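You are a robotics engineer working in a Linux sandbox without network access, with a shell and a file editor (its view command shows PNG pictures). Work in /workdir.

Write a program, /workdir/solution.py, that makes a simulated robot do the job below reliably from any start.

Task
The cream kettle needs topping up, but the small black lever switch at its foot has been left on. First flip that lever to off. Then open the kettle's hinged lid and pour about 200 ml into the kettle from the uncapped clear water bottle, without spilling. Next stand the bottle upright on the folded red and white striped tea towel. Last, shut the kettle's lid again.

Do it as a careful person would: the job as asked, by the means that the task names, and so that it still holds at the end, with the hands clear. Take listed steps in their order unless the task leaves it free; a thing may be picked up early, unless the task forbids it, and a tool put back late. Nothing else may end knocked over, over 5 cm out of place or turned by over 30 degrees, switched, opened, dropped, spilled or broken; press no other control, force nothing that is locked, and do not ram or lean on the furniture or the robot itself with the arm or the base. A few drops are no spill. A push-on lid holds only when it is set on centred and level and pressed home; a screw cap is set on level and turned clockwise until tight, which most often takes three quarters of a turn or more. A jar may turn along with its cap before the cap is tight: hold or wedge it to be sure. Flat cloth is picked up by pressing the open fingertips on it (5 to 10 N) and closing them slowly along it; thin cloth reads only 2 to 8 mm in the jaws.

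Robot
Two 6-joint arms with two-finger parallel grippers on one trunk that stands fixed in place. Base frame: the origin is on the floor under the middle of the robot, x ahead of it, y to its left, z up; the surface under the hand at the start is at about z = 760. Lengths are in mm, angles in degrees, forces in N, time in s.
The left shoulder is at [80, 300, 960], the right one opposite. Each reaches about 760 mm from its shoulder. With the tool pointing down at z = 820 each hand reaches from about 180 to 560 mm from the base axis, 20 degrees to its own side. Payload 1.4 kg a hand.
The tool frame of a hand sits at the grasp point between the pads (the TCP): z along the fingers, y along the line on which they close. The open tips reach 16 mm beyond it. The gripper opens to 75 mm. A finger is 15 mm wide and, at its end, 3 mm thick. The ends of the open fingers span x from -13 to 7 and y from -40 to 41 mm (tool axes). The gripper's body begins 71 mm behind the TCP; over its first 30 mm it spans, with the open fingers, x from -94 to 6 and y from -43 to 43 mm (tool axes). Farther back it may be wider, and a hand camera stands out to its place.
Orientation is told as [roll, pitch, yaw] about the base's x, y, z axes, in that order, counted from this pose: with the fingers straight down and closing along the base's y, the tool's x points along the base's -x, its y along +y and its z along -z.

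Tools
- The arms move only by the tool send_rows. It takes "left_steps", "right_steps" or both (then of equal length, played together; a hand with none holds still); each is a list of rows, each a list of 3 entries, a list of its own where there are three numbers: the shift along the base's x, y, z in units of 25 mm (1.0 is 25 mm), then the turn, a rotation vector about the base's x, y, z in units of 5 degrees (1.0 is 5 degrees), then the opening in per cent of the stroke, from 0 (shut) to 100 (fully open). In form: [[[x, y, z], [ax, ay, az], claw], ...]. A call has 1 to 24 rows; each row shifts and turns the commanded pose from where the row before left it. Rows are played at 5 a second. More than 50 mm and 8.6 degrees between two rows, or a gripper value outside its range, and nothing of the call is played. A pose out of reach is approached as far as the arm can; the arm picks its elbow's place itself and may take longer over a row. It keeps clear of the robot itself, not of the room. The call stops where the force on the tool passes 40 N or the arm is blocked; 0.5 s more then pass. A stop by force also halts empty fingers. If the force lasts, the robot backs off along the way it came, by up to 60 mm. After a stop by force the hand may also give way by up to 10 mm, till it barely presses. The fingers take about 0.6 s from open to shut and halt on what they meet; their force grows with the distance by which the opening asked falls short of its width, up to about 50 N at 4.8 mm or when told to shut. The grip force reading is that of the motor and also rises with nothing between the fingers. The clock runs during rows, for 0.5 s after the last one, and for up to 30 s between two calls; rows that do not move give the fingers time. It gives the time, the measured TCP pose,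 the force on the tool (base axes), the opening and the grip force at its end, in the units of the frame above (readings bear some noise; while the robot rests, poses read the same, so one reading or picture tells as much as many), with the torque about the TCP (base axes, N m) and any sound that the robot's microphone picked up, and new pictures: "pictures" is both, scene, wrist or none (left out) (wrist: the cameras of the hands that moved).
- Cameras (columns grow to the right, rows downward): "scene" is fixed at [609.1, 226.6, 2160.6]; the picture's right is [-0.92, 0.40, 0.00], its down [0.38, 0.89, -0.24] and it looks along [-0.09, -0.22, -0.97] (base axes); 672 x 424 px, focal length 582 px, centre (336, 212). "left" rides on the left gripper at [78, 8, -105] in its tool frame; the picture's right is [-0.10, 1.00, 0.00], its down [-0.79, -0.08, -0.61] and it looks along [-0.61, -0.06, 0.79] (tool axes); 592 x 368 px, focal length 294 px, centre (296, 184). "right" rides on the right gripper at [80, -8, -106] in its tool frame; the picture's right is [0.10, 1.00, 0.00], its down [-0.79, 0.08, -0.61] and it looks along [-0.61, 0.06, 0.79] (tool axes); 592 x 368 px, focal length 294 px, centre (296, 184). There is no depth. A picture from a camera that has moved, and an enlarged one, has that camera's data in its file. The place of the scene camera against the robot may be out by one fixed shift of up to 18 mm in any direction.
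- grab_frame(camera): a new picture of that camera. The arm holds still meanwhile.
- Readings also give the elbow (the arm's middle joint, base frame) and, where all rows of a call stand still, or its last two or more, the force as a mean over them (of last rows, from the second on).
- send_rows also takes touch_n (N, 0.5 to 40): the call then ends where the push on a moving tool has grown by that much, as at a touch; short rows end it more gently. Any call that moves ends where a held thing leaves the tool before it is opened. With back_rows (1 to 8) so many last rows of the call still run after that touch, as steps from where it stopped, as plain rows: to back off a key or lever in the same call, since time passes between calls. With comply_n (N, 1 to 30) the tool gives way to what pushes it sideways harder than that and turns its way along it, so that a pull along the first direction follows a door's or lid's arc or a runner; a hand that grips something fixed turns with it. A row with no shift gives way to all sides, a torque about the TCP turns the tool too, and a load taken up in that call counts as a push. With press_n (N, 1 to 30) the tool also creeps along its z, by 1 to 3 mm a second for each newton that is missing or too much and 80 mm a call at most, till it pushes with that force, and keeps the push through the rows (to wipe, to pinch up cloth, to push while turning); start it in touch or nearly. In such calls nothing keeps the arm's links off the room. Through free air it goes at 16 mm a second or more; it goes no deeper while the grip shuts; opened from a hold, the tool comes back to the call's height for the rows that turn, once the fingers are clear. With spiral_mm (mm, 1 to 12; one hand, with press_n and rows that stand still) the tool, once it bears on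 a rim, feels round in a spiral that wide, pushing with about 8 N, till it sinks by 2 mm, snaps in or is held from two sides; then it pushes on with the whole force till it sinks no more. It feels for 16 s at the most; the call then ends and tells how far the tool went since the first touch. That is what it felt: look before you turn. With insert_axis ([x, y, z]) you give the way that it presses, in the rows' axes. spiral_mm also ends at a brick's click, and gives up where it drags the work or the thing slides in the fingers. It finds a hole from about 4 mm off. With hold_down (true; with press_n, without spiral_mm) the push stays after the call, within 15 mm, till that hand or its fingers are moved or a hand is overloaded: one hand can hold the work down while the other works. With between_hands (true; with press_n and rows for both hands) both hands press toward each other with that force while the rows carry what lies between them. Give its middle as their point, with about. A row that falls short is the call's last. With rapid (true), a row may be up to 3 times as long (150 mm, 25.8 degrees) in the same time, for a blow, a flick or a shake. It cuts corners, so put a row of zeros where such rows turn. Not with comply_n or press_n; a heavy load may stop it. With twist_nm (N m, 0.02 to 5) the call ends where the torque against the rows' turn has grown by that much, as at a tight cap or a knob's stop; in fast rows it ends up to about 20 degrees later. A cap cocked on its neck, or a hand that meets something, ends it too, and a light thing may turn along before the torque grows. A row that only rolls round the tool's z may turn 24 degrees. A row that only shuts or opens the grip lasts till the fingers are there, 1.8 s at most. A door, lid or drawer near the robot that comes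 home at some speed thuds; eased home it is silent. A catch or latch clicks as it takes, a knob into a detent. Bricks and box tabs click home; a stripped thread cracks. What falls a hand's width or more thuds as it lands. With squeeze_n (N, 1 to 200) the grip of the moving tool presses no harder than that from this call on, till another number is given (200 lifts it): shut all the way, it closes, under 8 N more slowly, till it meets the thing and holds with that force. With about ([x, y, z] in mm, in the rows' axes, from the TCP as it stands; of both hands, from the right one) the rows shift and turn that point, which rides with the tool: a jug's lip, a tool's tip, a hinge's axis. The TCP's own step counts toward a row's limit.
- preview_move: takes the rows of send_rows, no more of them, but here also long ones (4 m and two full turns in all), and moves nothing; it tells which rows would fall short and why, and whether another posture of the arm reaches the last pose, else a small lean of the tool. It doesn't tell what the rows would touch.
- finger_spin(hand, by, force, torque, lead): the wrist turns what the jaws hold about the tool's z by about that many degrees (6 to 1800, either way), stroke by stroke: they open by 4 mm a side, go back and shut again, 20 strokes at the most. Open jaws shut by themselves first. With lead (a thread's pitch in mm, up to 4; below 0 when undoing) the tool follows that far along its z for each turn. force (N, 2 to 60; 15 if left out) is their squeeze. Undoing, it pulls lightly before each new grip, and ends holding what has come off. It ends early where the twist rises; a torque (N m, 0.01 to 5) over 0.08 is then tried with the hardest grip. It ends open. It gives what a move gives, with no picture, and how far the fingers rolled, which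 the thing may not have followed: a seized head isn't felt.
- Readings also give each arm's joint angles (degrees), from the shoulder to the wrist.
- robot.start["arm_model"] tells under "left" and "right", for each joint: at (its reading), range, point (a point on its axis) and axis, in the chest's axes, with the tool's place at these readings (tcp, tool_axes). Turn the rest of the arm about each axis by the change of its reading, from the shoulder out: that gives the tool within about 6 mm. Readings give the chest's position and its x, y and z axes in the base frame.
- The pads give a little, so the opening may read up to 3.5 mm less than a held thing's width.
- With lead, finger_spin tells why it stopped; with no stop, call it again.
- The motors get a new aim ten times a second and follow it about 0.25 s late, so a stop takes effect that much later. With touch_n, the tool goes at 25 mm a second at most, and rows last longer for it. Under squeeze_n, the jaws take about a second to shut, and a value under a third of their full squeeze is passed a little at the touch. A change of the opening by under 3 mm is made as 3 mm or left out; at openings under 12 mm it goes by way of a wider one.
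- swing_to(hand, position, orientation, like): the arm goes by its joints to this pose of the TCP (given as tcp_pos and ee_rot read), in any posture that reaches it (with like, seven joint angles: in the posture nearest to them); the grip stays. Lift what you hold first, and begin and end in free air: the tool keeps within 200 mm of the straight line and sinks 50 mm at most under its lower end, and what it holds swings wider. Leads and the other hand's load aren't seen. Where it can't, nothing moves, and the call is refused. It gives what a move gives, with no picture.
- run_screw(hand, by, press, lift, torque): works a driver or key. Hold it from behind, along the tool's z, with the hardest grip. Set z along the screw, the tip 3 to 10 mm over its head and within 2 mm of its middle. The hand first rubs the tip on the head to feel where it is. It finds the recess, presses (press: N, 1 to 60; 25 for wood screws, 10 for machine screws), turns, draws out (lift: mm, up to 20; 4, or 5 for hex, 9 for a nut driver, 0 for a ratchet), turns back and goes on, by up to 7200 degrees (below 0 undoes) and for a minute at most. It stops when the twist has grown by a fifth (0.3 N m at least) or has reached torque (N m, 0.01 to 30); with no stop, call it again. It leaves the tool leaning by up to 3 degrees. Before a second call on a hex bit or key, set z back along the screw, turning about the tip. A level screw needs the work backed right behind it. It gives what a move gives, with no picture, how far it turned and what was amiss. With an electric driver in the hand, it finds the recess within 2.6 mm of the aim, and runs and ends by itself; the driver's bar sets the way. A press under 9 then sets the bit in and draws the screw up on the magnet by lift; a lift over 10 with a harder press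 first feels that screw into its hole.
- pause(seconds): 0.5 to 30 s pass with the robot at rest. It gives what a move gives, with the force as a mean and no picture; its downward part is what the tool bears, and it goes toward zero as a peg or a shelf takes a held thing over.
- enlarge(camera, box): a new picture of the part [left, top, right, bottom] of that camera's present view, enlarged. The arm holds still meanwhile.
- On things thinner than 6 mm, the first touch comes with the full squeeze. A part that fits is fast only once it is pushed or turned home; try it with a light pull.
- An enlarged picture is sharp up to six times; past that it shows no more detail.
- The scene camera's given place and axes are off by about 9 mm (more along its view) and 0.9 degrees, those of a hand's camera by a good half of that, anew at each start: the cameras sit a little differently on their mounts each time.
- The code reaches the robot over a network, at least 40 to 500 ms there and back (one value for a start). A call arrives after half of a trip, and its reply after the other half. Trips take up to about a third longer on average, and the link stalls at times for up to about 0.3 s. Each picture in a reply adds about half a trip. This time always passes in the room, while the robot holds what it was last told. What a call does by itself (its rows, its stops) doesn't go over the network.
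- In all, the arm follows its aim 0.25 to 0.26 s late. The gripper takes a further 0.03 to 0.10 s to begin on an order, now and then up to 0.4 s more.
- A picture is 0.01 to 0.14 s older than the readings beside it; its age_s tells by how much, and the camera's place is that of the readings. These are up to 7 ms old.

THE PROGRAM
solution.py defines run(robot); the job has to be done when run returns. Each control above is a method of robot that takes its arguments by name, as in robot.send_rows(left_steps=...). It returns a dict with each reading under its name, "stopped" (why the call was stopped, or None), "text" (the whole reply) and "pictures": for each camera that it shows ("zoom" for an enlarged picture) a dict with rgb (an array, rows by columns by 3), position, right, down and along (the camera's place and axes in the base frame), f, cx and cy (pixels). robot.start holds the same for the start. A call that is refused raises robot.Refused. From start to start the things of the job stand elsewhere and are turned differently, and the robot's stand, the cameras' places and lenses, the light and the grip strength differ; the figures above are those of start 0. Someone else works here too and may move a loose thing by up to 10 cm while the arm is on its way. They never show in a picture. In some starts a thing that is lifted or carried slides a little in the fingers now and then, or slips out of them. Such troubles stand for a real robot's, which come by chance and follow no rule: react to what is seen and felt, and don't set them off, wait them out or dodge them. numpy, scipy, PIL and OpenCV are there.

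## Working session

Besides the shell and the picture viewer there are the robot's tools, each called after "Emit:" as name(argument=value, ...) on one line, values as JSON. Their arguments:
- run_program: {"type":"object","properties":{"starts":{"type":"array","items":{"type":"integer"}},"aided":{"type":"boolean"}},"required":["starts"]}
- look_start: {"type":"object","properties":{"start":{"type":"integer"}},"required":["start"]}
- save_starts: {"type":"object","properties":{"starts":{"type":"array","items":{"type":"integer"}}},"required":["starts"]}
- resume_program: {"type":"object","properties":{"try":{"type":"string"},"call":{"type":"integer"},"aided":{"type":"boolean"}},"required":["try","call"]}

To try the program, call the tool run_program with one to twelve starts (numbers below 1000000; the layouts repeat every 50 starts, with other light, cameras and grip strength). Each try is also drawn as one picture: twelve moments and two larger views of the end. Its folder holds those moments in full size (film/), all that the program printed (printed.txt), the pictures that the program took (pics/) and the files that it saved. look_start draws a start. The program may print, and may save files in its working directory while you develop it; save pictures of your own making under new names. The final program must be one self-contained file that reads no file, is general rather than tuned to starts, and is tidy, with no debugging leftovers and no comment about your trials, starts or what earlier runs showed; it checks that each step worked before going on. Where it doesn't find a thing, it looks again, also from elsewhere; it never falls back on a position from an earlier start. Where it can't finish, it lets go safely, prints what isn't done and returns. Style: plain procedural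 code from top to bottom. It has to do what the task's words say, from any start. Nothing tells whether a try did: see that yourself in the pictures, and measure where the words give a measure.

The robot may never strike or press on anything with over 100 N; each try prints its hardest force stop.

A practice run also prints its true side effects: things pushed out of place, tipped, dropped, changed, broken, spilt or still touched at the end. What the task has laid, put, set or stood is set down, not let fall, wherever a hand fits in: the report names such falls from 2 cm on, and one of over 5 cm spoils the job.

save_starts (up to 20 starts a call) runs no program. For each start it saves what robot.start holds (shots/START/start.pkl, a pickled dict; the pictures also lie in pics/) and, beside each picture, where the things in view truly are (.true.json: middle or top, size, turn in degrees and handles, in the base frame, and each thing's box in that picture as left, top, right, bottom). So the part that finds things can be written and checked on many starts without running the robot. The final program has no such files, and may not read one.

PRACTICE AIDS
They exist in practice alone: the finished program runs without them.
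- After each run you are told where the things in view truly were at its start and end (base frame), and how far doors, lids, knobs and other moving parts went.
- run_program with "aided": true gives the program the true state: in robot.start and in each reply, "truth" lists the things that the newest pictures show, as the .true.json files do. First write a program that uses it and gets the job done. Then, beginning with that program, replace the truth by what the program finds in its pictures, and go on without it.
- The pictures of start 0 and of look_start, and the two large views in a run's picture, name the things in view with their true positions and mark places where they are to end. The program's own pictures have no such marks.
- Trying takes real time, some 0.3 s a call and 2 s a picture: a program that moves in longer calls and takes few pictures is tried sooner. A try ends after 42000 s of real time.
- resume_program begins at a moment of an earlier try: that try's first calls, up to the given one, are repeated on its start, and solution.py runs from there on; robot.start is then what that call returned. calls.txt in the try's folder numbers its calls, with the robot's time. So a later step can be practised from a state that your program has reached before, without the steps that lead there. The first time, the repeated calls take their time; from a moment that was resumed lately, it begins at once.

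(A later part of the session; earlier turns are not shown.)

```bash
cd /workdir/dev && cat parts/g_carry.py parts/h_run.py
```

```text
# ---------------------------------------------------------------- planning for the bottle

def grip_of(pitch, height):
    """The bottle's pose in the hand that takes it from the side."""
    axes = pointing(0, pitch)
    return inverted((height * UP + (13 - 0.45 * pitch) * axes[:, 2], axes))


def holding(bottle, hold):
    """The tool pose that gives the held bottle this pose."""
    return chained(bottle, inverted(hold))


def standing(foot, heading, back=0.0, up=0.0):
    return foot + circle(-back, up, heading), rz(heading)


def pouring(job, way, tilt):
    """The bottle's pose at a tilt, with its lip over the kettle from 45 degrees on."""
    heading, spin, high = way
    lip = placed(job["kettle"], [4, 0, RIM]) + circle(-24 - 2.3 * max(45 - tilt, 0), high + 0.9 * (85 - tilt), heading)
    axes = rz(heading) @ ry(tilt)
    return lip - axes @ LIP, axes @ rz(spin)


def rate(job, arm, hold, bottles, gap, floor=-np.inf):
    """How easily the bottle is held at these poses, by the joints' leeway and the room; 0 will not do."""
    path = []
    for bottle in bottles:
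        path.append(inverse(arm, holding(bottle, hold)))
        if leeway(path[-1]) < max(3, floor):
            return -1.0
    room = min(clearance(job, dict(arm, hold=hold), q, gap) for q in path)
    return min(min(map(leeway, path)), 1.5 * (room - 6), 20)


def best_side(job, arm, hold, foot):
    """The rating and heading of the best way to reach a bottle that stands at foot."""
    offsets = (0, 0), (0, 45), (BOTTLE_NEAR, 15)
    ratings = [(rate(job, arm, hold, [standing(foot, heading, *offset) for offset in offsets], STROKE), heading)
               for heading in range(-180, 180, 8)]
    return max(ratings, key=lambda entry: entry[0] - abs(wrapped(entry[1] - bearing(foot - arm["root"]))) / 30
               - 99 * (entry[0] <= 0))


def best_pour(job, arm, hold):
    """The rating of the best way to pour, and its heading, the bottle's spin and the lip's height."""
    best = -1.0, None
    spout = bearing(job["kettle"][1][:, 0])
    for high, spin, heading in itertools.product((35, 47, 60, 75), (90, 105, 75, 120, 60), range(70, 291, 11)):
        cost = (high - 35) / 5 + abs(spin - 90) / 10
        for way in ((spout + heading, spin, high), (spout + heading, -spin, high)):
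            if 20 - cost > best[0]:
                bottles = [pouring(job, way, tilt) for tilt in (93, 0, 75, 60, 45, 22)]
                rating = rate(dict(job, lid=LID_OPEN), arm, hold, bottles, 64, best[0] + cost)
                if rating > 0:
                    best = max(best, (max(rating - cost, rating / 20), way), key=lambda entry: entry[0])
    return best


def plan_bottle(job):
    """The arm that serves best to take, pour and set down; its pose before the pour; its grip and way to pour."""
    best = 0.0, None
    for (pitch, height, cost), arm in itertools.product(GRIPS, job["arms"].values()):
        hold = grip_of(pitch, height)
        rating = min(best_side(job, arm, hold, job[name])[0] for name in ("bottle", "towel"))
        if max(rating - cost, rating / 20) > best[0]:
            ease, way = best_pour(job, arm, hold)
            rating = min(rating, ease + 5) if way else 0
            best = max(best, (max(rating - cost, rating / 20), (arm, hold, way)), key=lambda entry: entry[0])
    if best[1] is None:
        raise Unfinished("neither arm can take the bottle, pour from it and reach the towel")
    arm, hold, way = best[1]
    return arm, holding(pouring(job, way, 0), hold), (hold, way)


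# ---------------------------------------------------------------- handling the bottle

def bottle_now(arm):
    return chained(tool_now(arm), arm["hold"])


def carry(job, arm, goal):
    """Take the bottle upright to a pose, swinging it round the shoulder."""
    def polar(pose):
        offset = pose[0] - arm["root"]
        return np.array([length(offset[:2]), bearing(offset), offset[2],
                         wrapped(bearing(pose[1][:, 0]) - bearing(offset))])

    start, end = polar(bottle_now(arm)), polar(goal)
    detours = itertools.product((0, 50, 100, 150, -50), (0, 60, 140))
    for inward, upward in sorted(detours, key=lambda detour: abs(detour[0]) + detour[1]):
        t = np.linspace(0, 1, 25)[:, None]
        places = start + t * (end - start) + np.minimum(1, 4 * np.minimum(t, 1 - t)) * [-inward, 0, upward, 0]
        path = [inverse(arm, holding((arm["root"] + circle(out, z, swing), rz(swing + turn)), arm["hold"]))
                for out, swing, z, turn in places]
        if min(map(leeway, path)) > 0:
            room = [clearance(job, arm, q, arm["gap"]) for q in path]
            if min(room) > min(20, room[0] - 4, room[-1] - 4):
                follow(job, arm, path[1:], 20)
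                return check_hold(job, arm)
    raise Unfinished("no clear way for the bottle")


def check_hold(job, arm):
    """Make sure that the bottle is still in the hand, and see where it sits there."""
    if arm["gap"] < 45:
        arm.update(hold=None, load=0.0)
        raise Slipped("the bottle slipped out of the hand")
    pose, shown = fit_bottle(look(job, arm), bottle_now(arm), [5, 2, 10, 0.7, 2.5, 0])
    if shown[1] > 0.2 and shown[2] > 0.22:
        arm["hold"] = chained(inverted(tool_now(arm)), pose)


def sight_bottle(job, arm, doubt):
    """Refresh the standing bottle's place from the hand before it. Returns whether it is where it was."""
    pose, shown = fit_bottle(look(job, arm), (job["bottle"], np.eye(3)), [doubt, doubt, min(doubt, 8), 0.5, 0.5, 0])
    there = shown[1] > 0.2 and shown[2] > 0.15 and length((pose[0] - job["bottle"])[:2]) < 2 * doubt
    if there:
        job["bottle"] = pose[0]
    return there


def take_bottle(job, arm, hold):
    """Grip the bottle from the side and lift it. Returns whether it is in the hand."""
    heading = best_side(job, arm, hold, job["bottle"])[1]
    near = holding(standing(job["bottle"], heading, BOTTLE_NEAR, 15), hold)
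    posture = solved(arm, [near])[0]
    lookouts = like_first(viewpoints(job, arm, job["bottle"] + 150 * UP, 220, 450), posture)
    feet = (spot_bottle(job, arm, view) for view in tour(job, arm, lookouts, 4))
    if length(next((foot for foot in feet if foot is not None), job["bottle"] + 99)[:2] - job["bottle"][:2]) > 25:
        return False
    travel(job, arm, posture)
    if all(sight_bottle(job, arm, doubt) and reach(job, arm, holding(standing(job["bottle"], heading, back), hold))
           for back, doubt in ((62, 12), (30, 5), (0, 4))):
        for _ in range(2):
            set_fingers(job, arm, 0, squeeze_n=20)
        if 50 < arm["gap"] < 66:
            arm.update(hold=hold, load=0.48)
            reach(job, arm, holding(standing(job["bottle"], heading, 0, 45), hold), 8, 4)
            if arm["gap"] > 45:
                return True
    arm.update(hold=None, load=0.0)
    set_fingers(job, arm, STROKE, squeeze_n=200)
    glide(job, arm, near)
    return False


def weigh(job, arm):
    """The load in grams, from how far the soft arm hangs below its command when rocked out of its friction."""
    confirm_aim(job, arm)
    middle = inverse(arm["told"], arm["aim"])
    rock = np.array([0, 2.2, -2.0, 1.5, 0, 0])
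    ends, hang = (0, *(1, -1) * 4, 0), []
    for start, end in zip(ends, ends[1:]):
        shares = [*np.linspace(start, end, 7)[1:], end, end]
        send(job, arm, [forward(arm["told"], middle + share * rock) for share in shares])
        hang.append(arm["aim"][0][2] - forward(arm["told"], arm["read"])[0][2])
    q = arm["read"]
    per_gram = (forward(arm, q + give_to_load(arm, q, 0.1))[0][2] - forward(arm, q)[0][2]) / 100
    return np.mean(hang[:-1]) / per_gram


def tip(job, arm, way, tilts, speed, load=None):
    path = solved(arm, [holding(pouring(job, way, tilt), arm["hold"]) for tilt in tilts])
    return follow(job, arm, path, speed, load=load)


def pour_once(job, arm, way, water, amount):
    """Tilt the bottle as far as its shape asks for, and raise it again.

    All the flow falls within one call, so the network's delay adds nothing to it.
    """
    brink = np.interp(water, HELD_BACK, AT_TILT) - 3
    tilt = np.interp(water - amount - STILL_RUNNING, HELD_BACK, AT_TILT)
    tilts = np.r_[brink + (tilt - brink) * np.sin(np.radians(np.arange(6, 91, 6))), [tilt] * 7, tilt - 2, tilt - 6]
    if not tip(job, arm, way, np.arange(3, 56, 4), 20):
        reach(job, arm, holding(pouring(job, way, 55), arm["hold"]), tolerance=3)
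        if not tip(job, arm, way, np.linspace(55, brink, 7)[1:], 15):
            tip(job, arm, way, tilts, None, arm["load"] - amount / 1000)
    tilt = np.degrees(np.arccos(bottle_now(arm)[1][2, 2]))
    tip(job, arm, way, np.linspace(tilt, 0, 20)[1:], 30)


def weigh_empty(job, arm, pose):
    """What the empty hand seems to weigh, as near above a pose as there is room."""
    postures = [inverse(arm, shifted(pose, up * UP)) for up in (0, 50, 100, 150)]
    next(tour(job, arm, [q for q in postures if leeway(q) > 6 and clearance(job, arm, q) > 45], 1), None)
    return weigh(job, arm)


def pour(job, arm, way, tare):
    """Pour, weigh the bottle, and add what is missing."""
    before = None
    for attempt in range(4):
        reach(job, arm, holding(pouring(job, way, 0), arm["hold"]), tolerance=3)
        mass = weigh(job, arm) - tare
        check_hold(job, arm)
        job["poured"] += 0 if before is None else before - mass
        missing, water, before = WANTED - job["poured"], mass - BOTTLE_MASS, mass
        if missing < 22 or water < 30 or attempt == 3:
            break
        arm["sag"] = arm["sag"] + give_to_load(arm, arm["read"], arm["load"] - mass / 1000)
        arm["load"] = mass / 1000
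        fell_short = min(0.45 * missing, 25) if attempt else 0
        pour_once(job, arm, way, water, missing + fell_short)
    if abs(missing) > 40:
        print("About %.0f ml went into the kettle instead of %.0f." % (job["poured"], WANTED))


def bring_to_kettle(job, arm, way):
    """Carry the bottle to the kettle and see with the other hand that the kettle is still there."""
    for _ in range(3):
        if way is None:
            break
        carry(job, arm, pouring(job, way, 0))
        middle = placed(job["kettle"], [0, 0, 110])
        pose = observe(job, middle, [middle], lambda job, _, view: spot_kettle(job, view, 0.3),
                       lambda sight: abs(length(sight) - 420) / 10 + abs(elevation(sight) - 20) / 2, 300, 700)
        if pose is None or length(pose[0] - job["kettle"][0]) < 20:
            return way
        job["kettle"] = pose
        way = best_pour(job, arm, arm["hold"])[1]
    raise Unfinished("the kettle has been moved out of reach")


def fill_kettle(job):
    for _ in range(4):
        arm, (hold, way) = face_kettle(job, plan_bottle)
        tare = weigh_empty(job, arm, holding(pouring(job, way, 0), hold))
        try:
            if take_bottle(job, arm, hold):
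                pour(job, arm, bring_to_kettle(job, arm, way), tare)
                return
        except Slipped:
            set_fingers(job, arm, STROKE, squeeze_n=200)
        park(job, arm)
    raise Unfinished("the bottle could not be taken")


def set_down(job, arm, foot):
    """Lower the bottle until the place bears it, let go and draw back."""
    heading = best_side(job, arm, arm["hold"], foot)[1]
    carry(job, arm, standing(foot, heading, 0, 40))
    reach(job, arm, holding(standing(foot, heading, 0, 10), arm["hold"]), tolerance=2.5)
    glide(job, arm, holding(standing(foot, heading, 0, -3), arm["hold"]), 4, push=NO_PUSH)
    glide(job, arm, holding(standing(foot, heading, 0, -3), arm["hold"]), 6, push=NO_PUSH, load=0.0)
    hold, job["bottle"] = arm["hold"], bottle_now(arm)[0]
    glide(job, arm, tool_now(arm), 6, push=NO_PUSH)
    arm["hold"] = None
    set_fingers(job, arm, STROKE, squeeze_n=200)
    for back, up in ((35, 3), (BOTTLE_NEAR, 15)):
        glide(job, arm, holding(standing(job["bottle"], heading, back, up), hold), 8)


def stand_bottle(job):
    arm = next(arm for arm in job["arms"].values() if arm["hold"] is not None)
    hold = arm["hold"]
    for _ in range(3):
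        if arm["hold"] is not None or take_bottle(job, arm, hold):
            find(job, "towel")
            set_down(job, arm, job["towel"])
        standing_there = sight_bottle(job, arm, 10)
        park(job, arm)
        if not standing_there:
            find(job, "bottle")
        find(job, "towel")
        if length((job["bottle"] - job["towel"])[:2]) < 40:
            return
    raise Unfinished("the bottle does not stand on the towel")


# ---------------------------------------------------------------- the job

def new_job(robot):
    job = dict(robot=robot, arms={hand: new_arm(robot, hand) for hand in SIDES},
               kettle=None, bottle=None, towel=None, hints=[], lid=0.0, poured=0.0, clicked=False)
    job["extent"] = (np.vstack([STAND] + [arm["resting"][0] for arm in job["arms"].values()]) @ COMPASS.T).max(0)
    for arm in job["arms"].values():
        new_view(arm, robot.start["pictures"][arm["hand"]])
    return job


def let_go(job):
    """Stand the bottle down if it is held, open the fingers and draw the hands back."""
    for arm in job["arms"].values():
        try:
            if arm["hold"] is not None:
                set_down(job, arm, job["bottle"])
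            glide(job, arm, tool_now(arm), push=NO_PUSH)
            if arm["opening"] == 0:
                set_fingers(job, arm, min(arm["gap"] + 20, STROKE), squeeze_n=200)
                glide(job, arm, backed(tool_now(arm), 55))
            park(job, arm)
        except (Unfinished, job["robot"].Refused) as trouble:
            print("The %s hand is not clear: %s." % (arm["hand"], trouble))


def run(robot):
    job = new_job(robot)
    steps = [("find the kettle, the bottle and the towel", survey), ("flip the lever off", switch_off),
             ("open the lid", open_lid), ("pour the water", fill_kettle),
             ("stand the bottle on the towel", stand_bottle), ("shut the lid", shut_lid)]
    for index, (_, step) in enumerate(steps):
        try:
            step(job)
        except (Unfinished, robot.Refused) as trouble:
            print("Stopped: %s. Not done: %s." % (trouble, "; ".join(name for name, _ in steps[index:])))
            let_go(job)
            return
    print("Done; about %.0f ml were poured." % job["poured"])
```

```bash
cd /workdir/dev && cat parts/c_see.py parts/c_things.py
```

```text
# ---------------------------------------------------------------- pictures

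def camera_at(arm, tool):
    return chained(tool, (arm["mount"][0], arm["mount"][1] @ turn_by(arm["skew"])))


def pixels(view, camera, points):
    p = within(camera, points)
    return view["centre"] + view["f"] * p[..., :2] / np.maximum(p[..., 2:], 1.0)


def sample(image, uv):
    """Interpolated values at pixel places of any shape."""
    flat = np.clip(uv, -9, 2000).astype(np.float32).reshape(-1, 2) - 0.5
    grid = np.vstack([flat, np.zeros((1024 - len(flat) % 1024, 2), np.float32)]).reshape(-1, 1024, 2)
    found = cv2.remap(image, grid, None, cv2.INTER_LINEAR, borderMode=cv2.BORDER_REPLICATE)
    return found.reshape(grid.size // 2, -1)[:len(flat)].reshape(uv.shape[:-1] + image.shape[2:])


def soft(x):
    return (1 / (1 + np.exp(-np.clip(x, -30, 30)))).astype(np.float32)


def finger_outline(side, gap):
    shape = np.array([(6, 0, 16), (-7, 0, 16), (-21, 0, 2), (-50, 0, -30), (-70, 0, -58), (6, 30, -66),
                      (6, 19, -36), (6, 9.5, -14), (6, 6.3, -1), (6, 3.2, 15)])
    return (shape + [0, gap / 2, 0]) * [1, side, 1]


def free_of_hand(arm, view):
    """1 where the picture shows the room, 0 on the hand itself and along the picture's border."""
    wide = arm["gap"] / 2 + 30
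    body = [(6, -wide, -59), (6, wide, -59), (-94, wide + 30, -100), (-94, -wide - 30, -100)]
    mask = np.ones(view["rgb"].shape[:2], np.uint8)
    for part in (finger_outline(1, arm["gap"]), finger_outline(-1, arm["gap"]), body):
        corners = np.round(pixels(view, arm["mount"], part)).astype(np.int32)
        cv2.fillConvexPoly(mask, cv2.convexHull(corners), 0)
    free = (cv2.distanceTransform(mask, cv2.DIST_L2, 3) > view["f"] / 50).astype(np.float32)
    free[:2] = free[-2:] = free[:, :2] = free[:, -2:] = 0
    return free


def new_view(arm, picture):
    """A picture with the joint readings that go with it and its maps of dark and cream."""
    rgb = picture["rgb"].astype(np.float32)
    view = dict(rgb=rgb, f=picture["f"], centre=np.array([picture["cx"], picture["cy"]], float),
                read=arm["read"] + arm["slack"], camera=camera_at(arm, tool_now(arm)))
    view["free"] = free_of_hand(arm, view)
    smooth = np.log(cv2.GaussianBlur(rgb, (0, 0), 1.0) + 8)
    light = cv2.GaussianBlur(rgb.mean(2), (0, 0), 0.6)
    bright = np.percentile(light, 85)
    tones = smooth[..., :2] - smooth[..., 1:]
    if arm["tint"] is None:
        arm["tint"] = np.median(tones[light > bright], axis=0)
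    view["red"], view["yellow"] = np.moveaxis(tones - arm["tint"], 2, 0)
    view["light"] = light / bright
    view["dark"] = soft((0.42 - view["light"]) / 0.04)
    view["cream"] = (soft((view["yellow"] - 0.05) / 0.012) * soft((0.17 - view["yellow"]) / 0.015)
                     * (1 - view["dark"]))
    return view


def look(job, arm):
    view = new_view(arm, job["robot"].grab_frame(camera=arm["hand"])["pictures"][arm["hand"]])
    if arm["gap"] > STROKE - 1:
        arm["brightest"] = np.maximum(arm["brightest"], view["rgb"].max(2))
        arm["lens"] = dict(f=view["f"], centre=view["centre"], free=cv2.blur(view["free"], (25, 25)))
    return view


def look_closely(job, arm, point, radius):
    """An enlarged picture of the ball about a point."""
    camera = camera_at(arm, tool_now(arm))
    size = 2 * arm["lens"]["centre"]
    half = arm["lens"]["f"] * radius / within(camera, point)[2]
    half = np.clip(half, size[1] / 12, size[1] / 2) * size / size[1]
    middle = np.clip(pixels(arm["lens"], camera, point), half, size - half)
    box = [int(x) for x in np.r_[middle - half, middle + half]]
    return new_view(arm, job["robot"].enlarge(camera=arm["hand"], box=box)["pictures"]["zoom"])


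def measure_mount(arm):
    """Place the camera on the hand by where it sees the open fingertips."""
    lens, tips, seen = arm["lens"], [], []
    for side in (-1, 1):
        tips.append([6, side * (STROKE / 2 + 2), 16])
        expected = pixels(lens, arm["mount"], tips[-1])
        outline = pixels(lens, arm["mount"], finger_outline(side, STROKE)) - expected + [14, 9]
        pattern = np.full((36 * 8, 28 * 8), 255, np.uint8)
        cv2.fillPoly(pattern, [np.round(outline * 8 - 0.5).astype(np.int32)], 0)
        pattern = cv2.resize(pattern, (28, 36), interpolation=cv2.INTER_AREA).astype(np.float32)
        left, top = np.round(expected - [54, 41]).astype(int)
        window = arm["brightest"][top:top + 100, left:left + 108].astype(np.float32)
        window = np.minimum(window, np.float32(2.6 * np.percentile(window, 8) + 10))
        match = cv2.matchTemplate(window, cv2.GaussianBlur(pattern, (0, 0), 0.7), cv2.TM_CCOEFF_NORMED)
        row, column = np.add(np.unravel_index(match[1:-1, 1:-1].argmax(), match[1:-1, 1:-1].shape), 1)
        if match[row, column] < 0.8:
            return
        peak = [0.5 * (a - c) / min(a - 2 * b + c, -1e-6)
                for a, b, c in (match[row, column - 1:column + 2], match[row - 1:row + 2, column])]
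        seen.append(np.add([left + column + 14, top + row + 9], peak))
    axes = arm["mount"][1]
    place = least_squares(lambda p: (pixels(lens, (p, axes), tips) - seen).ravel(), arm["mount"][0]).x
    arm["mount"] = place, axes


def pose_seeing(arm, eye, target, roll=0.0):
    """The tool pose with the camera at eye and the target in the clear part of its picture."""
    sight = target - eye
    axes = pointing(bearing(sight), -elevation(sight), roll) @ ry(27)
    return eye - axes @ arm["mount"][0], axes


# ---------------------------------------------------------------- finding the kettle

def kettle_radius(height):
    return 78.6 - 0.1053 * (height - 32.4)


def kettle_outline(eye):
    """Edge points seen from eye, their tangents, the way out of the cream or the base, their kinds.

    Kinds: 0 cream to dark, 1 cream to anything, 2 dark to anything.
    """
    parts = []

    def add(radius, height, angles, upright, outward, kind, facing, wanted=True):
        points = circle(radius, height, angles)
        out = unit(points * [1, 1, 0])
        around, rising = np.cross(UP, out), UP - 0.1053 * out
        normal = outward * (around if upright else UP)
        if upright and kind == 1:
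            normal = out
        shown = wanted & (((out + 0.1 * UP) * unit(eye - points)).sum(1) > facing)
        parts.append(np.c_[points, rising if upright else around, normal + 0 * points,
                           np.full(len(points), kind)][shown])

    a = np.arange(0, 360, 4.0)
    off_handle, off_lever = abs(a - 180), abs(a - LEVER_BEARING)
    add(78.6, 32.4, a, False, -1, 0, 0.25, (off_handle > 25) & (off_lever > 9))
    add(60.1, 208, a, False, 1, 1, 0.25, (off_handle > 25) & (off_handle < 125))
    add(89.5, 0.5, a, False, -1, 2, 0.2, (off_handle > 25) & (off_lever > 22))
    z = np.arange(42, 186, 6.0)
    half = np.degrees(np.arccos(np.clip(kettle_radius(eye[2]) / length(eye[:2]), -1, 1)))
    for angle in (bearing(eye) - half, bearing(eye) + half):
        add(kettle_radius(z), z, angle, True, 1, 1, -1, abs(angle % 360 - 180) > 22)
    z = np.arange(56, 150, 7.0)
    add(kettle_radius(z), z, 67.9 + (z - 100) / 1000, True, 1, 0, 0.35)
    add(kettle_radius(z), z, 87.9 - (z - 100) / 1000, True, -1, 0, 0.35)
    add(kettle_radius(49.8), 49.8, np.linspace(72, 84, 4), False, 1, 0, 0.35)
    add(kettle_radius(159.9), 159.9, np.linspace(72, 84, 4), False, -1, 0, 0.35)
    table = np.vstack(parts)
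    return table[:, :3], table[:, 3:6], table[:, 6:9], table[:, 9]


def kettle_edges(view, camera, reach):
    """Match the outline to edges within reach pixels; camera is in the kettle's frame."""
    points, tangents, outward, kinds = kettle_outline(camera[0])
    uv = pixels(view, camera, points)
    along = unit(pixels(view, camera, points + tangents) - uv)
    across = np.c_[-along[:, 1], along[:, 0]]
    across *= np.sign(((pixels(view, camera, points + outward) - uv) * across).sum(1))[:, None]
    steps = np.arange(-reach - 6, reach + 6.1, 0.5)
    grid = (uv[:, None, None] + steps[:, None, None] * across[:, None, None]
            + np.array([[-1.2], [0], [1.2]]) * along[:, None, None])
    cream, dark, colour = (sample(view[name], grid).mean(2) for name in ("cream", "dark", "rgb"))
    inner = np.arange(12, len(steps) - 12)

    def mean(profile, first, last):
        total = np.cumsum(profile, 1)
        return (total[:, inner + last] - total[:, inner + first - 1]) / (last - first + 1)

    cream_ends = mean(cream, -8, -1) - mean(cream, 1, 8)
    dark_begins = mean(dark, 1, 4) - mean(dark, -8, -1) + 0.3
    score = np.choose(kinds.astype(int)[:, None],
                      [np.minimum(cream_ends, dark_begins), cream_ends, mean(dark, -8, -1) - mean(dark, 1, 8)])
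    best = np.argmax(score - 0.25 * (steps[inner] / reach) ** 2, 1)[:, None]
    rows = np.arange(len(points))[:, None]
    strip = colour[rows, inner[best] + np.arange(-8, 9)]
    slope = length(strip[:, 2:] - strip[:, :-2])
    near = np.argmax((slope * np.exp(-np.arange(-7, 8) ** 2 / 32))[:, 2:-2], 1)[:, None] + np.arange(5)
    weight = np.maximum(slope[rows, near] - 0.5 * slope[rows, near].max(1, keepdims=True), 1e-9)
    offset = steps[inner[best]][:, 0] + 0.5 * np.average(near - 7, axis=1, weights=weight)
    hits = uv + offset[:, None] * across
    good = (score[rows, best][:, 0] > 0.4) & (sample(view["free"], hits) > 0.5)
    return (points[good], hits[good], across[good]), (sample(view["free"], uv) > 0.5).sum()


def edge_errors(view, camera, edges):
    points, hits, across = edges
    return ((pixels(view, camera, points) - hits) * across).sum(1)


def robust(errors, scale):
    return np.sign(errors) * np.sqrt(np.log1p((errors / scale) ** 2))


def fit_kettle(view, guess, tilt, height):
    """The kettle's pose that fits the picture, or None; tilt and height say how free those are."""
    def pose(x):
        return guess[0] + x[:3], turn_by(x[3:]) @ guess[1]

    def camera(x):
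        return chained(inverted(pose(x)), view["camera"])

    def residuals(x):
        return np.r_[robust(edge_errors(view, camera(x), edges), max(0.5, reach / 5)),
                     x / [30, 30, height, tilt, tilt, 4]]

    x = np.zeros(6)
    for reach in (20, 12, 8, 4, 3):
        edges, shown = kettle_edges(view, camera(x), reach)
        if len(edges[0]) < 20:
            return None
        x = least_squares(residuals, x, max_nfev=15).x
    close = abs(edge_errors(view, camera(x), edges)) < 1
    view["edges"] = tuple(part[close] for part in edges)
    view["share"] = close.sum() / max(shown, 1)
    return pose(x) if close.sum() >= 40 and view["share"] > 0.6 else None


def search_kettle(view, tilt):
    """The best place and heading for a cream cone on a black base anywhere on the table."""
    marks = np.array([(kettle_radius(z), a, z, 0) for z in (42, 80, 120, 160, 198)
                      for a in (-62, -35, -12, 12, 35, 62)]
                     + [(r, a, z, 1) for r, z in ((89, 12), (80, 27)) for a in range(-60, 61, 24)]
                     + [(35, -80, 220, 1), (35, 80, 220, 1), (45, 0, 218, 1), (0, 0, 223, 1)]
                     + [(kettle_radius(z) + 13, a, z, 2) for z in (55, 90, 125, 160) for a in (-85, 85)])
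    maps = cv2.GaussianBlur(np.dstack([view["cream"], view["dark"], view["free"]]), (0, 0), 1.5)
    eye = view["camera"][0]

    def best_of(feet, rolls):
        angles = marks[:, 1] + bearing((eye - feet).T)[:, None]
        points = feet[:, None] + circle(marks[:, 0], marks[:, 2], angles)
        found = []
        for roll in rolls:
            cream, dark, free = np.moveaxis(sample(maps, pixels(view, (eye, view["camera"][1] @ rz(roll)),
                                                                points)), 2, 0)
            score = sum((value * free)[:, marks[:, 3] == kind].mean(1) for kind, value in
                        enumerate([cream - 0.4, 0.8 * (dark - 0.4), 0.6 * (0.3 - cream)]))
            found.append((score.max(), roll, feet[score.argmax()]))
        return max(found, key=lambda entry: entry[0])

    def lattice(*axes):
        return np.stack(np.meshgrid(*axes), -1).reshape(-1, 3).astype(float)

    heights = TABLE + 8 * tilt * np.array([-1, -0.5, 0, 0.5, 1])
    _, roll, foot = best_of(lattice(np.arange(280, 900, 16), np.arange(-650, 651, 16), heights), (-tilt, 0, tilt))
    near = np.arange(-18, 19, 6)
    _, roll, foot = best_of(foot + lattice(near, near, near), roll + tilt * np.array([-0.5, 0, 0.5]))
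    camera = eye, view["camera"][1] @ rz(roll)

    z = np.arange(58, 156, 12.0)
    marks = np.array([(kettle_radius(h), a, h, 1) for h in z for a in (72, 79, 86)]
                     + [(kettle_radius(h) + 3, 180, h, 1) for h in (50, 55, 60, 190, 195, 200)]
                     + [(80, LEVER_BEARING, 36, 1), (84, LEVER_BEARING, 38, 1)]
                     + [(kettle_radius(h), a, h, -1.3) for h in z for a in (61, 97)])
    headings = np.arange(0, 360, 3.0)
    points = circle(marks[:, 0], marks[:, 2], marks[:, 1] + headings[:, None])
    facing = np.clip(4 * ((unit(points * [1, 1, 0]) + 0.1 * UP) * unit(eye - foot - points)).sum(2) - 0.8, 0, 1)
    uv = pixels(view, camera, foot + points)
    score = (1 - sample(view["cream"], uv) - 0.2 * (marks[:, 3] > 0)) * sample(view["free"], uv) * facing
    pose = foot, rz(headings[(score @ marks[:, 3]).argmax()])
    return chained(view["camera"], chained(inverted(camera), pose))


def silhouette(job, view, points):
    """1 inside the outline of a convex part of the kettle."""
    corners = np.round(16 * pixels(view, view["camera"], placed(job["kettle"], points)) - 8).astype(np.int32)
    return cv2.fillConvexPoly(np.zeros(view["dark"].shape, np.uint8), cv2.convexHull(corners), 1, shift=4)


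def angle_shown(job, view, parts_at, angles, behind):
    """The angle at which a black moving thing best covers what is dark, away from what lies behind it.

    None if the picture does not show enough of both ends of its way.
    """
    shapes = np.array([np.max([silhouette(job, view, part) for part in parts_at(angle)], 0) for angle in angles])
    shapes *= 1 - silhouette(job, view, behind)
    if min((shape * view["free"]).sum() / (shape.sum() + 1) for shape in shapes[[0, -1]]) < 0.6:
        return None
    return angles[(shapes * (view["dark"] - 0.5) * view["free"]).sum((1, 2)).argmax()]


def calibrate(job, arm):
    """Fit the joints' misreadings and the kettle's place to those of the arm's pictures that agree.

    Whatever the joints misread, the TCP's place is read nearly right where the arm starts from.
    """
    usual, spread = np.array([(0, 0.5), (0, 0.8), (0, 0.8), (0, 2.5), (0, 2.5), (0, 4),
                              (0, 0.01), (0.04, 0.06), (0.04, 0.08), (0.25, 0.2), (0.25, 0.2), (0, 0.1),
                              (0, 0.4), (0, 0.4), (0, 0.4), (0, 1.5), (0, 1), (0, 2.5), (0, 2), (0, 2), (0, 2)]).T
    told, views = arm["told"], arm["views"]
    weights = [weight_torques(arm, view["read"]) for view in views]

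    def errors(x):
        job["kettle"] = arm["kettle"] = np.array([x[0], x[1], TABLE + x[2]]), rz(x[3])
        offsets, flex, skew, longer, aside = np.split(usual + spread * x[4:], [6, 12, 15, 18])
        arm.update(offsets=offsets, flex=flex, skew=skew, tcp=told["tcp"] + longer)
        astray = forward(told, arm["home"] + misreading(arm, arm["home"]))[0] - forward(told, arm["home"])[0]
        arm["root"] = told["root"] - astray + aside
        cameras = [camera_at(arm, forward(arm, view["read"] + offsets + flex * weight))
                   for view, weight in zip(views, weights)]
        return [edge_errors(view, chained(inverted(job["kettle"]), camera), view["edges"])
                for view, camera in zip(views, cameras)]

    start = np.r_[job["kettle"][0][:2], 0, bearing(job["kettle"][1][:, 0]), np.zeros(len(spread))]
    x = least_squares(lambda x: np.r_[np.concatenate(errors(x)) / 3, x[2] / 1.5, x[4:]], start, x_scale="jac").x
    misfits = [np.sqrt(np.mean(e ** 2)) for e in errors(x)]
    if max(misfits) > 2.2 and len(views) > 3:
        del views[int(np.argmax(misfits))]
        calibrate(job, arm)


# ---------------------------------------------------------------- finding the bottle and the towel

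def bottle_marks(eye, blur):
    """Pairs of points on and beside the neck ring, the label's stripes and its sides, and their kinds."""
    around = bearing(eye) + np.linspace(-1, 1, 13) * 62
    half = np.degrees(np.arccos(min(32 / length(eye[:2]), 1)))
    sides = bearing(eye) + np.array([-half, half])
    pairs = []

    def add(kind, on, beside):
        pairs.append(np.c_[on.reshape(-1, 3), beside.reshape(-1, 3), np.full(on.size // 3, kind)])

    add(0, circle(16, RING, around), circle(16, RING + 2 + 2 * blur, around))
    add(0, circle(16.5 - blur, RING, np.repeat(sides, 3)), circle(17 + 2 * blur, RING, np.repeat(sides, 3)))
    add(1, circle(32, 61.6 + min(blur, 2.4), around), circle(32, 61.6 - 1.5 * blur, around))
    add(1, circle(32 - blur, 64, np.repeat(sides, 3)), circle(32 + blur, 64, np.repeat(sides, 3)))
    add(2, circle(32, 111, around), circle(32, np.resize([110 - 1.5 * blur, 114 + blur], 13), around))
    heights = np.linspace(70, 106, 6)[:, None]
    add(3, circle(32 - blur, heights, sides), circle(32 + blur, heights, sides))
    table = np.vstack(pairs)
    return table[:, :3], table[:, 3:6], table[:, 6]


def bottle_evidence(view, places, turns, blur, play):
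    """How well each of the four kinds of marks shows, for many poses of the bottle; and how much is in sight.

    The label's thin upper stripe counts as met within play pixels.
    """
    on, beside, kinds = bottle_marks(within((places[0], turns[0]), view["camera"][0]), blur)
    blue = np.clip(-view["yellow"] / 0.6, 0, 1).astype(np.float32)
    maps = np.dstack([np.clip((view["yellow"] - 0.25) / 0.5, 0, 1), blue, view["light"], view["free"],
                      cv2.dilate(blue, np.ones((2 * play + 1, 2 * play + 1)))])
    a, b = (sample(maps, pixels(view, view["camera"], places[:, None] + points @ turns.transpose(0, 2, 1)))
            for points in (on, beside))
    step = np.choose(kinds.astype(int), [a[..., 0] - b[..., 0], a[..., 1] - b[..., 1],
                                         np.minimum(2 * (a[..., 4] - b[..., 1]), 0.6),
                                         np.minimum(4 * abs(a[..., 2] - b[..., 2]), 1)])
    free = a[..., 3] * b[..., 3]
    return [np.stack([x[:, kinds == kind].mean(1) for kind in range(4)], 1) for x in (step * free, free)]


def fit_bottle(view, guess, spread):
    """The bottle's pose near a guess and how well its marks show; spread is for shift and turn in its frame."""
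    draw, spread, found = np.random.default_rng(0), np.array(spread), []
    pixel = length(guess[0] + 120 * UP - view["camera"][0]) / view["f"]
    for width in (0.4, 1, 1):
        middle, scatter = np.zeros(6), width ** 2 * np.eye(6)
        for count, blur, play in ((3000, 5, 3), (1000, 4, 2), (600, 3, 1.3), (400, 2, 0.8), (300, 1.5, 0.4),
                                  (300, 1.5, 0), (200, 1.5, 0)):
            x = np.vstack([middle, draw.multivariate_normal(middle, scatter, count)])
            turns = guess[1] @ Rotation.from_rotvec(np.radians(x[:, 3:] * spread[3:])).as_matrix()
            places = placed(guess, x[:, :3] * spread[:3] + 90 * UP) - 90 * turns[:, :, 2]
            shown, free = bottle_evidence(view, places, turns, np.clip(blur * pixel, 1, 3.5), round(play / pixel))
            cost = 0.01 * (x ** 2).sum(1) - shown @ [1, 1, 1, 0.25]
            best, *close = np.argsort(cost)[:24]
            middle, scatter = x[best], 1.4 * np.cov(x[close].T) + 0.1 * scatter
        found.append((cost[best], (places[best], turns[best]), shown[best] / np.maximum(free[best], 0.5)))
    return min(found, key=lambda entry: entry[0])[1:]


def ray_to_level(view, uv, height):
    eye, axes = view["camera"]
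    ray = axes @ np.r_[(uv - view["centre"]) / view["f"], 1]
    return eye + ray * (height - eye[2]) / ray[2]


def level_at(job, place):
    """The height of what a bottle stands on there."""
    on_towel = job["towel"] is not None and length(place[:2] - job["towel"][:2]) < 80
    return TABLE + TOWEL_TOP * on_towel


def spot_bottle(job, arm, view):
    """The foot of a standing bottle that shows its yellow neck ring and, enlarged, its label; or None.

    A ring alone leaves a hint.
    """
    gold = ((view["yellow"] > 0.33) & (view["red"] > -0.05) & (view["free"] > 0)).astype(np.uint8)
    likely = []
    for left, top, wide, high, _ in cv2.connectedComponentsWithStats(cv2.dilate(gold, np.ones((3, 3))))[2][1:]:
        middle = np.array([left + wide / 2, top + high / 2])
        level = level_at(job, ray_to_level(view, middle, TABLE + TOWEL_TOP + RING))
        neck = ray_to_level(view, middle, level + RING)
        size = max(wide, high) * within(view["camera"], neck)[2] / view["f"]
        if 15 < size < 55 and 60 < neck[0] < 850 and abs(neck[1]) < 750:
            guess = neck - RING * UP, rz(bearing(neck - view["camera"][0]))
            likely.append((*fit_bottle(view, guess, [20, 6, 3, 0.5, 0.5, 0]), level))
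            job["hints"].append(neck[:2])
    for pose, shown, level in sorted(likely, key=lambda entry: -entry[1][:3].sum())[:2]:
        if shown[0] > 0.1:
            close = look_closely(job, arm, pose[0] + 130 * UP, 100)
            pose, shown = fit_bottle(close, pose, [15, 4, 3, 0.5, 0.5, 0])
            if shown[0] > 0.35 and shown[1] + shown[2] > 0.15 and shown[3] > 0.12:
                return np.r_[pose[0][:2], level]
    return None


def spot_towel(job, arm, view):
    """The middle of the top of the red and white towel, or None. A part of it leaves a hint."""
    cell, corner = 3.0, np.array([60, -600])
    x, y = np.meshgrid(np.arange(230), np.arange(420))
    grid = np.dstack([corner + cell * np.dstack([x, y]), np.full(x.shape, TABLE + TOWEL_TOP / 2)])
    uv = pixels(view, view["camera"], grid)
    red = (sample(view["red"], uv) > 0.5) & (sample(view["yellow"], uv) < 0.2) & (sample(view["free"], uv) > 0.5)
    red = cv2.medianBlur(red.astype(np.uint8), 3)
    count, labels = cv2.connectedComponents(cv2.dilate(red, np.ones((13, 13))))
    for label in range(1, count):
        cells = np.argwhere((labels == label) & (red > 0))[:, ::-1].astype(np.float32)
        middle, sides, _ = cv2.minAreaRect(cells)
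        if 90 < cell * max(sides) < 200 and 0.2 < len(cells) / (np.prod(sides) + 1) < 0.85:
            place = corner + cell * np.array(middle)
            if cell * min(sides) > 118 and cell * max(sides) > 148:
                return np.r_[place, TABLE + TOWEL_TOP]
            job["hints"].append(place)
    return None
```

```bash
cd /workdir/dev && cat parts/d_room.py
```

```text
# ---------------------------------------------------------------- keeping clear

PARKED = np.array([0.0, -15, 95, 80, 0, 0])
BOTTLE_SHAPE = [(31, 3), (32, 40), (32, 90), (32, 135), (24, 158), (18, 175), (17, 195), (13, 213)]
BOTTLE_POINTS = np.vstack([circle(r, z, np.arange(0, 360, 30)) for r, z in BOTTLE_SHAPE])
FINGER_POINTS = np.array([(6, 3, 16), (-7, 3, 16), (6, 8, -5), (-26, 8, -5), (6, 14, -25), (-44, 14, -25),
                          (6, 30, -62), (-25, 30, -62), (-50, 30, -62), (-72, 30, -62), (-94, 30, -62)])
BODY_POINTS = np.array(list(itertools.product((6, -44, -94), (-43, 0, 43), (-62, -100)))
                       + list(itertools.product((61, 97), (-26, 26), (-124, -88))) + [(40, 0, -108)]
                       + [(-9, 0, -130), (-79, 0, -130), (-44, 35, -130), (-44, -35, -130)])
COMPASS = circle(1, 0, np.arange(0, 360, 15))
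STAND = list(itertools.product((-76, 170), (-430, 430), [0]))
LIMB_RADII = (38, 38, 38, 35, 35, 35, 35, 45, 35)


def arm_points(arm, q, gap, tips=True, hold=None):
    """Balls that cover the held bottle, the hand and, last, the arm: middles and radii."""
    tool, (shoulder, elbow, wrist, palm) = links(arm, q)
    finger = FINGER_POINTS[0 if tips else 4:] + [0, gap / 2, 0]
    held = BOTTLE_POINTS[:0] if hold is None else placed(hold, BOTTLE_POINTS)
    hand = placed(tool, np.vstack([held, finger, finger * [1, -1, 1], BODY_POINTS]))
    limbs = [palm, (palm + wrist) / 2, *np.linspace(wrist, elbow, 6), (shoulder + elbow) / 2]
    return np.vstack([hand, limbs]), np.r_[np.zeros(len(hand)), LIMB_RADII]


def outside(*excess):
    """Distance from a box or a drum, given the excess over each of its half sizes."""
    excess = np.array(excess)
    return np.linalg.norm(np.maximum(excess, 0), axis=0) + np.minimum(excess.max(0), 0)


def lid_frame(angle):
    """What the lid's swing does to the kettle's frame."""
    return HINGE - ry(-angle) @ HINGE, ry(-angle)


def distance_to_kettle(job, points):
    local = within(job["kettle"], points)
    x, y, z = local.T
    r = np.hypot(x, y)
    u, v, w = within(lid_frame(job["lid"]), local).T
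    return np.min([outside(r - kettle_radius(z), z - RIM), outside(r - 90, z - 24),
                   outside(np.hypot(x - 55, y) - 25, abs(z - 200) - 13),
                   outside(abs(x + 100) - 42, abs(y) - 13, abs(z - 125) - 85),
                   outside(np.hypot(u, v) - 62, abs(w - 218) - 7),
                   length(np.c_[u, v, w] - KNOB) - 12,
                   length(local - circle(112, 32, LEVER_BEARING)) - 20], 0)


def clearance(job, arm, q, gap=None, tips=True):
    """The least distance of the arm, and of the bottle that it holds, from all else.

    Walls may stand anywhere beyond the hull of the robot at its start and the things of the job.
    Other things may stand anywhere on the table but round those things, so the hand comes low
    only there, and only once it is known where the bottle is.
    """
    points, radii = arm_points(arm, q, arm["opening"] if gap is None else gap, tips, arm["hold"])
    x, y, z = points.T
    gaps = [outside(abs(x - 47) - 123, abs(y) - 430, abs(z - 828) - 28)]
    things = []
    if job["kettle"] is not None:
        gaps.append(distance_to_kettle(job, points))
        things = [(job["kettle"][0], 310)] + [(job[name], 250) for name in ("bottle", "towel") if job[name] is not None]
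    walls = np.max([job["extent"]] + [COMPASS @ place + radius - 50 for place, radius in things], 0)
    gaps.append(50 + (walls - points @ COMPASS.T).min(1))
    room = [z - TABLE - 200]
    if job["bottle"] is not None:
        room += [radius - length((points - place)[:, :2]) for place, radius in things]
        if all(each["hold"] is None for each in (arm, other_arm(job, arm))):
            u, v, w = (points - job["bottle"]).T
            gaps += [outside(np.hypot(u, v) - r, w - top) - radii / 4 for r, top in ((32, 150), (18, LIP[2]))]
    theirs, sizes = other_arm(job, arm)["resting"]
    bare = 0 if arm["hold"] is None else len(BOTTLE_POINTS)
    return min((np.min(gaps, 0) - radii).min(), np.max(room, 0)[radii == 0].min(),
               (z - radii)[bare:].min() - TABLE - 12,
               (length(points[:, None] - theirs) - radii[:, None] - sizes).min() - 25)


def other_arm(job, arm):
    return job["arms"]["left" if arm["hand"] == "right" else "right"]


def joint_line(start, end):
    count = 1 + int(abs(end - start).max() / 4)
    return [start + t * (end - start) for t in np.linspace(0, 1, count + 1)[1:]]


def route(job, arm, start, goal, widening=1.0):
    """A short clear way between two postures, in legs; or None.

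    Near its ends it may come as close to things as they are; the room widens by so many mm a degree.
    """
    ends = np.array([start, goal])
    room = np.array([clearance(job, arm, q) for q in ends])

    def clear(q):
        return clearance(job, arm, q) > min(35, (room - 4 + widening * abs(q - ends).max(1)).min())

    withdrawn = [inverse(arm, shifted(backed(forward(arm, q), back), up * UP))
                 for q in ends for back in (0, 40, 90) for up in (0, 40, 90, 150, 220)]
    drawn_in = [q + share * (PARKED - q) * [0, 1, 1, 1, 0, 0] for q in ends for share in (0, 0.3, 0.6, 1)]
    scattered = drawn_in + np.random.default_rng(0).normal(size=(16, 8, 6)) * [10, 12, 16, 20, 14, 8]
    others = [*withdrawn, *drawn_in, *np.vstack(scattered)]
    stops = np.array([start, goal] + [q for q in others if leeway(q) > 0 and clear(q)])
    cost = length(stops[:, None] - stops) + 25
    for _ in range(600):
        onward = dijkstra(cost, indices=1, return_predecessors=True)[1]
        if onward[0] < 0:
            break
        order = [0]
        while order[-1] != 1:
            order.append(onward[order[-1]])
        legs = {(a, b): joint_line(stops[a], stops[b]) for a, b in zip(order, order[1:])}
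        blocked = [pair for pair, leg in legs.items() if not all(map(clear, leg))]
        if not blocked:
            return list(legs.values())
        for a, b in blocked:
            cost[a, b] = cost[b, a] = np.inf
    return route(job, arm, start, goal, widening / 3) if widening > 0.1 else None


def travel(job, arm, goal):
    for _ in range(2):
        legs = route(job, arm, joints_now(arm), goal) if clearance(job, arm, goal) > 0 else None
        if legs is None:
            raise Unfinished("no clear way for the %s arm" % arm["hand"])
        stopped = next(filter(None, (follow(job, arm, leg) for leg in legs)), None)
        if stopped is None:
            return
        if stopped != OUT_OF_REACH:
            raise Unfinished("the %s arm was stopped on its way" % arm["hand"])
    if abs(joints_now(arm) - goal).max() > 10:
        raise Unfinished("the %s arm cannot reach far enough" % arm["hand"])


def parked(arm):
    return np.r_[arm["home"][0], PARKED[1:]]


def park(job, arm):
    travel(job, arm, parked(arm))


# ---------------------------------------------------------------- looking round

def spot_kettle(job, view, doubt):
    """The kettle's pose as this picture shows it, given a doubt in degrees about the camera's."""
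    known = None if job["kettle"] is None else fit_kettle(view, job["kettle"], doubt, 8 * doubt)
    if known is not None and view["share"] > 0.8:
        return known
    other = dict(view)
    fresh = fit_kettle(other, search_kettle(view, doubt), doubt, 8 * doubt)
    if fresh is None or (known is not None and len(other["edges"][0]) < 1.15 * len(view["edges"][0])):
        return known
    view.update(other)
    return fresh


def viewpoints(job, arm, target, nearest, farthest):
    """Postures clear of everything that have the target in view from between two distances."""
    found = []
    for out, swing, height, roll in itertools.product((130, 210, 290, 370, 450, 530), range(-60, 61, 15),
                                                      (900, 980, 1060, 1150, 1240), (-70, 0, 70)):
        eye = np.r_[arm["root"][:2], 0] + circle(out, height, swing)
        if nearest < length(eye - target) < farthest and eye[0] > 150 and abs(eye[1]) < 430:
            q = inverse(arm, pose_seeing(arm, eye, target, roll))
            if leeway(q) > 6 and clearance(job, arm, q, STROKE) > 45:
                found.append(q)
    return found


def kettle_viewpoints(job, arm, nearest, farthest):
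    """Viewpoints for the kettle, from the side that shows its gauge if there are enough of those."""
    postures = viewpoints(job, arm, placed(job["kettle"], [0, 0, 110]), nearest, farthest)
    eyes = [within(job["kettle"], camera_at(arm, forward(arm, q))[0]) for q in postures]
    facing = [q for q, eye in zip(postures, eyes) if 25 < bearing(eye) < 119]
    return facing if len(facing) >= 10 else postures


def unlike(postures, others):
    """How far each posture is from the nearest of the others."""
    return length((np.array(postures)[:, None] - others) * [1, 1, 1, 1, 1, 0.5]).min(1)


def like_first(postures, near):
    return sorted(postures, key=lambda q: unlike([q], [near])[0])


def tour(job, arm, postures, count):
    """Go to the first few postures that are unlike each other, and yield a picture from each."""
    visited = []
    for q in postures:
        fresh = not visited or unlike([q], visited)[0] > 25
        if len(visited) < count and fresh and route(job, arm, joints_now(arm), q) is not None:
            visited.append(q)
            travel(job, arm, q)
            yield look(job, arm)


def learn_from(job, arm, view):
    """Add a picture of the kettle to the arm's calibration; begin afresh if the kettle has been moved."""
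    sure = len(arm["views"]) >= 3
    pose = spot_kettle(job, view, 2 if sure else 5)
    if pose is not None:
        if sure and length((pose[0] - arm["kettle"][0])[:2]) > 35:
            arm["views"].clear()
        arm["views"].append(view)
        job["kettle"] = pose
        measure_mount(arm)
        calibrate(job, arm)


def study_kettle(job, arm, count, nearest, farthest):
    """Look at the kettle from unlike postures, to learn its place and how the joints misread."""
    used = [view["read"] for view in arm["views"]] or [PARKED]
    for _ in range(2 * count):
        choices = kettle_viewpoints(job, arm, nearest, farthest)
        if len(arm["views"]) >= count or not choices:
            break
        used.append(choices[int(np.argmax(unlike(choices, used)))])
        for view in tour(job, arm, used[-1:], 1):
            learn_from(job, arm, view)
    park(job, arm)


def find_kettle(job):
    for bend, (swing, aside) in itertools.product((65, 85), ((25, 0), (0, 20), (50, 0), (0, 55))):
        for arm in job["arms"].values():
            posture = np.array([parked(arm)[0] - swing * arm["side"], -5, 90, bend, aside * arm["side"], 0])
            if clearance(job, arm, posture) > 30:
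                travel(job, arm, posture)
                learn_from(job, arm, look(job, arm))
                if arm["views"]:
                    return arm
                park(job, arm)
    raise Unfinished("the kettle was not found")


def observe(job, target, marks, read, misfit, nearest, farthest):
    """Look at a place with the free hands until read makes something of a picture; else return None.

    The fingers should not hide the marks. misfit rates the way from the place to the camera.
    """
    options = []
    for arm in job["arms"].values():
        def cost(q):
            camera = camera_at(arm, forward(arm, q))
            shown = sample(arm["lens"]["free"], pixels(arm["lens"], camera, marks))
            return misfit(camera[0] - target) + abs(q[5]) / 5 + 60 * (1 - shown.min())

        if arm["hold"] is None:
            postures = sorted(viewpoints(job, arm, target, nearest, farthest), key=cost)
            options += [(cost(q), arm, postures) for q in postures[:1]]
    for _, arm, postures in sorted(options, key=lambda option: option[0]):
        readings = (read(job, arm, view) for view in tour(job, arm, postures, 2))
        found = next((reading for reading in readings if reading is not None), None)
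        park(job, arm)
        if found is not None:
            return found
    return None


def find(job, name):
    """Search for the bottle or the towel: where it was last seen, where most hints agree, and all round."""
    spot, height, slope = (spot_bottle, 160, 28) if name == "bottle" else (spot_towel, 40, 70)
    places = [(400, 150), (380, -120), (350, 380), (600, 150), (400, -300), (600, -150), (180, 520), (180, -520)]
    if job[name] is not None:
        places.insert(0, job[name][:2])
    job.update({name: None, "hints": []})
    tried = [(0, 0)]
    for place in places:
        for _ in range(2):
            tried.append(place)
            target = np.r_[place, TABLE + height]
            job[name] = observe(job, target, [target], spot,
                                lambda way: abs(elevation(way) - slope) + abs(length(way) - 380) / 8, 250, 650)
            if job[name] is not None:
                return
            hints = np.array([hint for hint in job["hints"] if length(hint - tried).min() > 40])
            if len(hints) == 0:
                break
            place = hints[(length(hints[:, None] - hints) < 30).sum(1).argmax()]
    raise Unfinished("the %s was not found" % name)


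def examine(job, marks, bearings, angle_of):
    """The angle of the kettle's part that moves between the marks, seen from low down along one of the bearings."""
    part = np.mean(marks, 0)
    target = placed(job["kettle"], part * [0.7, 0.7, 0.35] + 80 * UP)

    def misfit(way):
        line = np.linspace(placed(job["kettle"], part), target + way, 30) - job["bottle"]
        hidden = outside(length(line[:, :2]) - 32, line[:, 2] - LIP[2]).min() < 35
        askew = abs(wrapped(bearing(way @ job["kettle"][1]) - np.array(bearings))).min()
        return askew + abs(elevation(line[-1] - line[0]) - 8) + length(way) / 20 + 99 * hidden

    def read(job, arm, view):
        pose = spot_kettle(job, view, 0.3)
        if pose is None:
            return None
        job["kettle"] = pose
        return angle_of(job, arm)

    angle = observe(job, target, placed(job["kettle"], marks), read, misfit, 280, 600)
    if angle is None:
        raise Unfinished("the kettle is out of sight")
    return angle


def survey(job):
    arms = list(job["arms"].values())
    for arm in arms:
        place, axes = tool_now(arm)
        if glide(job, arm, (place + 130 * UP, ry(-15) @ axes), 40):
            raise Unfinished("the %s arm cannot rise" % arm["hand"])
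        park(job, arm)
    finder = find_kettle(job)
    for arm in sorted(arms, key=lambda arm: arm is not finder):
        study_kettle(job, arm, 6, 330, 750)
    find(job, "bottle")
    find(job, "towel")
    for arm in arms:
        study_kettle(job, arm, 12, 250, 520)


def sight_kettle(job, arm, near):
    """Refresh the kettle's pose with this hand, from a posture like the one given. Returns whether it stayed put."""
    for view in tour(job, arm, like_first(kettle_viewpoints(job, arm, 250, 520), near), 4):
        pose = spot_kettle(job, view, 0.3)
        if pose is not None:
            before, job["kettle"] = job["kettle"], pose
            return length(pose[0] - before[0]) < 15
    raise Unfinished("the %s hand cannot see the kettle" % arm["hand"])


def face_kettle(job, plan):
    """Make a plan, and make sure with the hand that it names that the kettle is where the plan has it."""
    find(job, "bottle")
    for _ in range(4):
        arm, pose, choice = plan(job)
        if sight_kettle(job, arm, inverse(arm, pose)):
            return arm, choice
        park(job, arm)
    raise Unfinished("the kettle does not stay in place")
```

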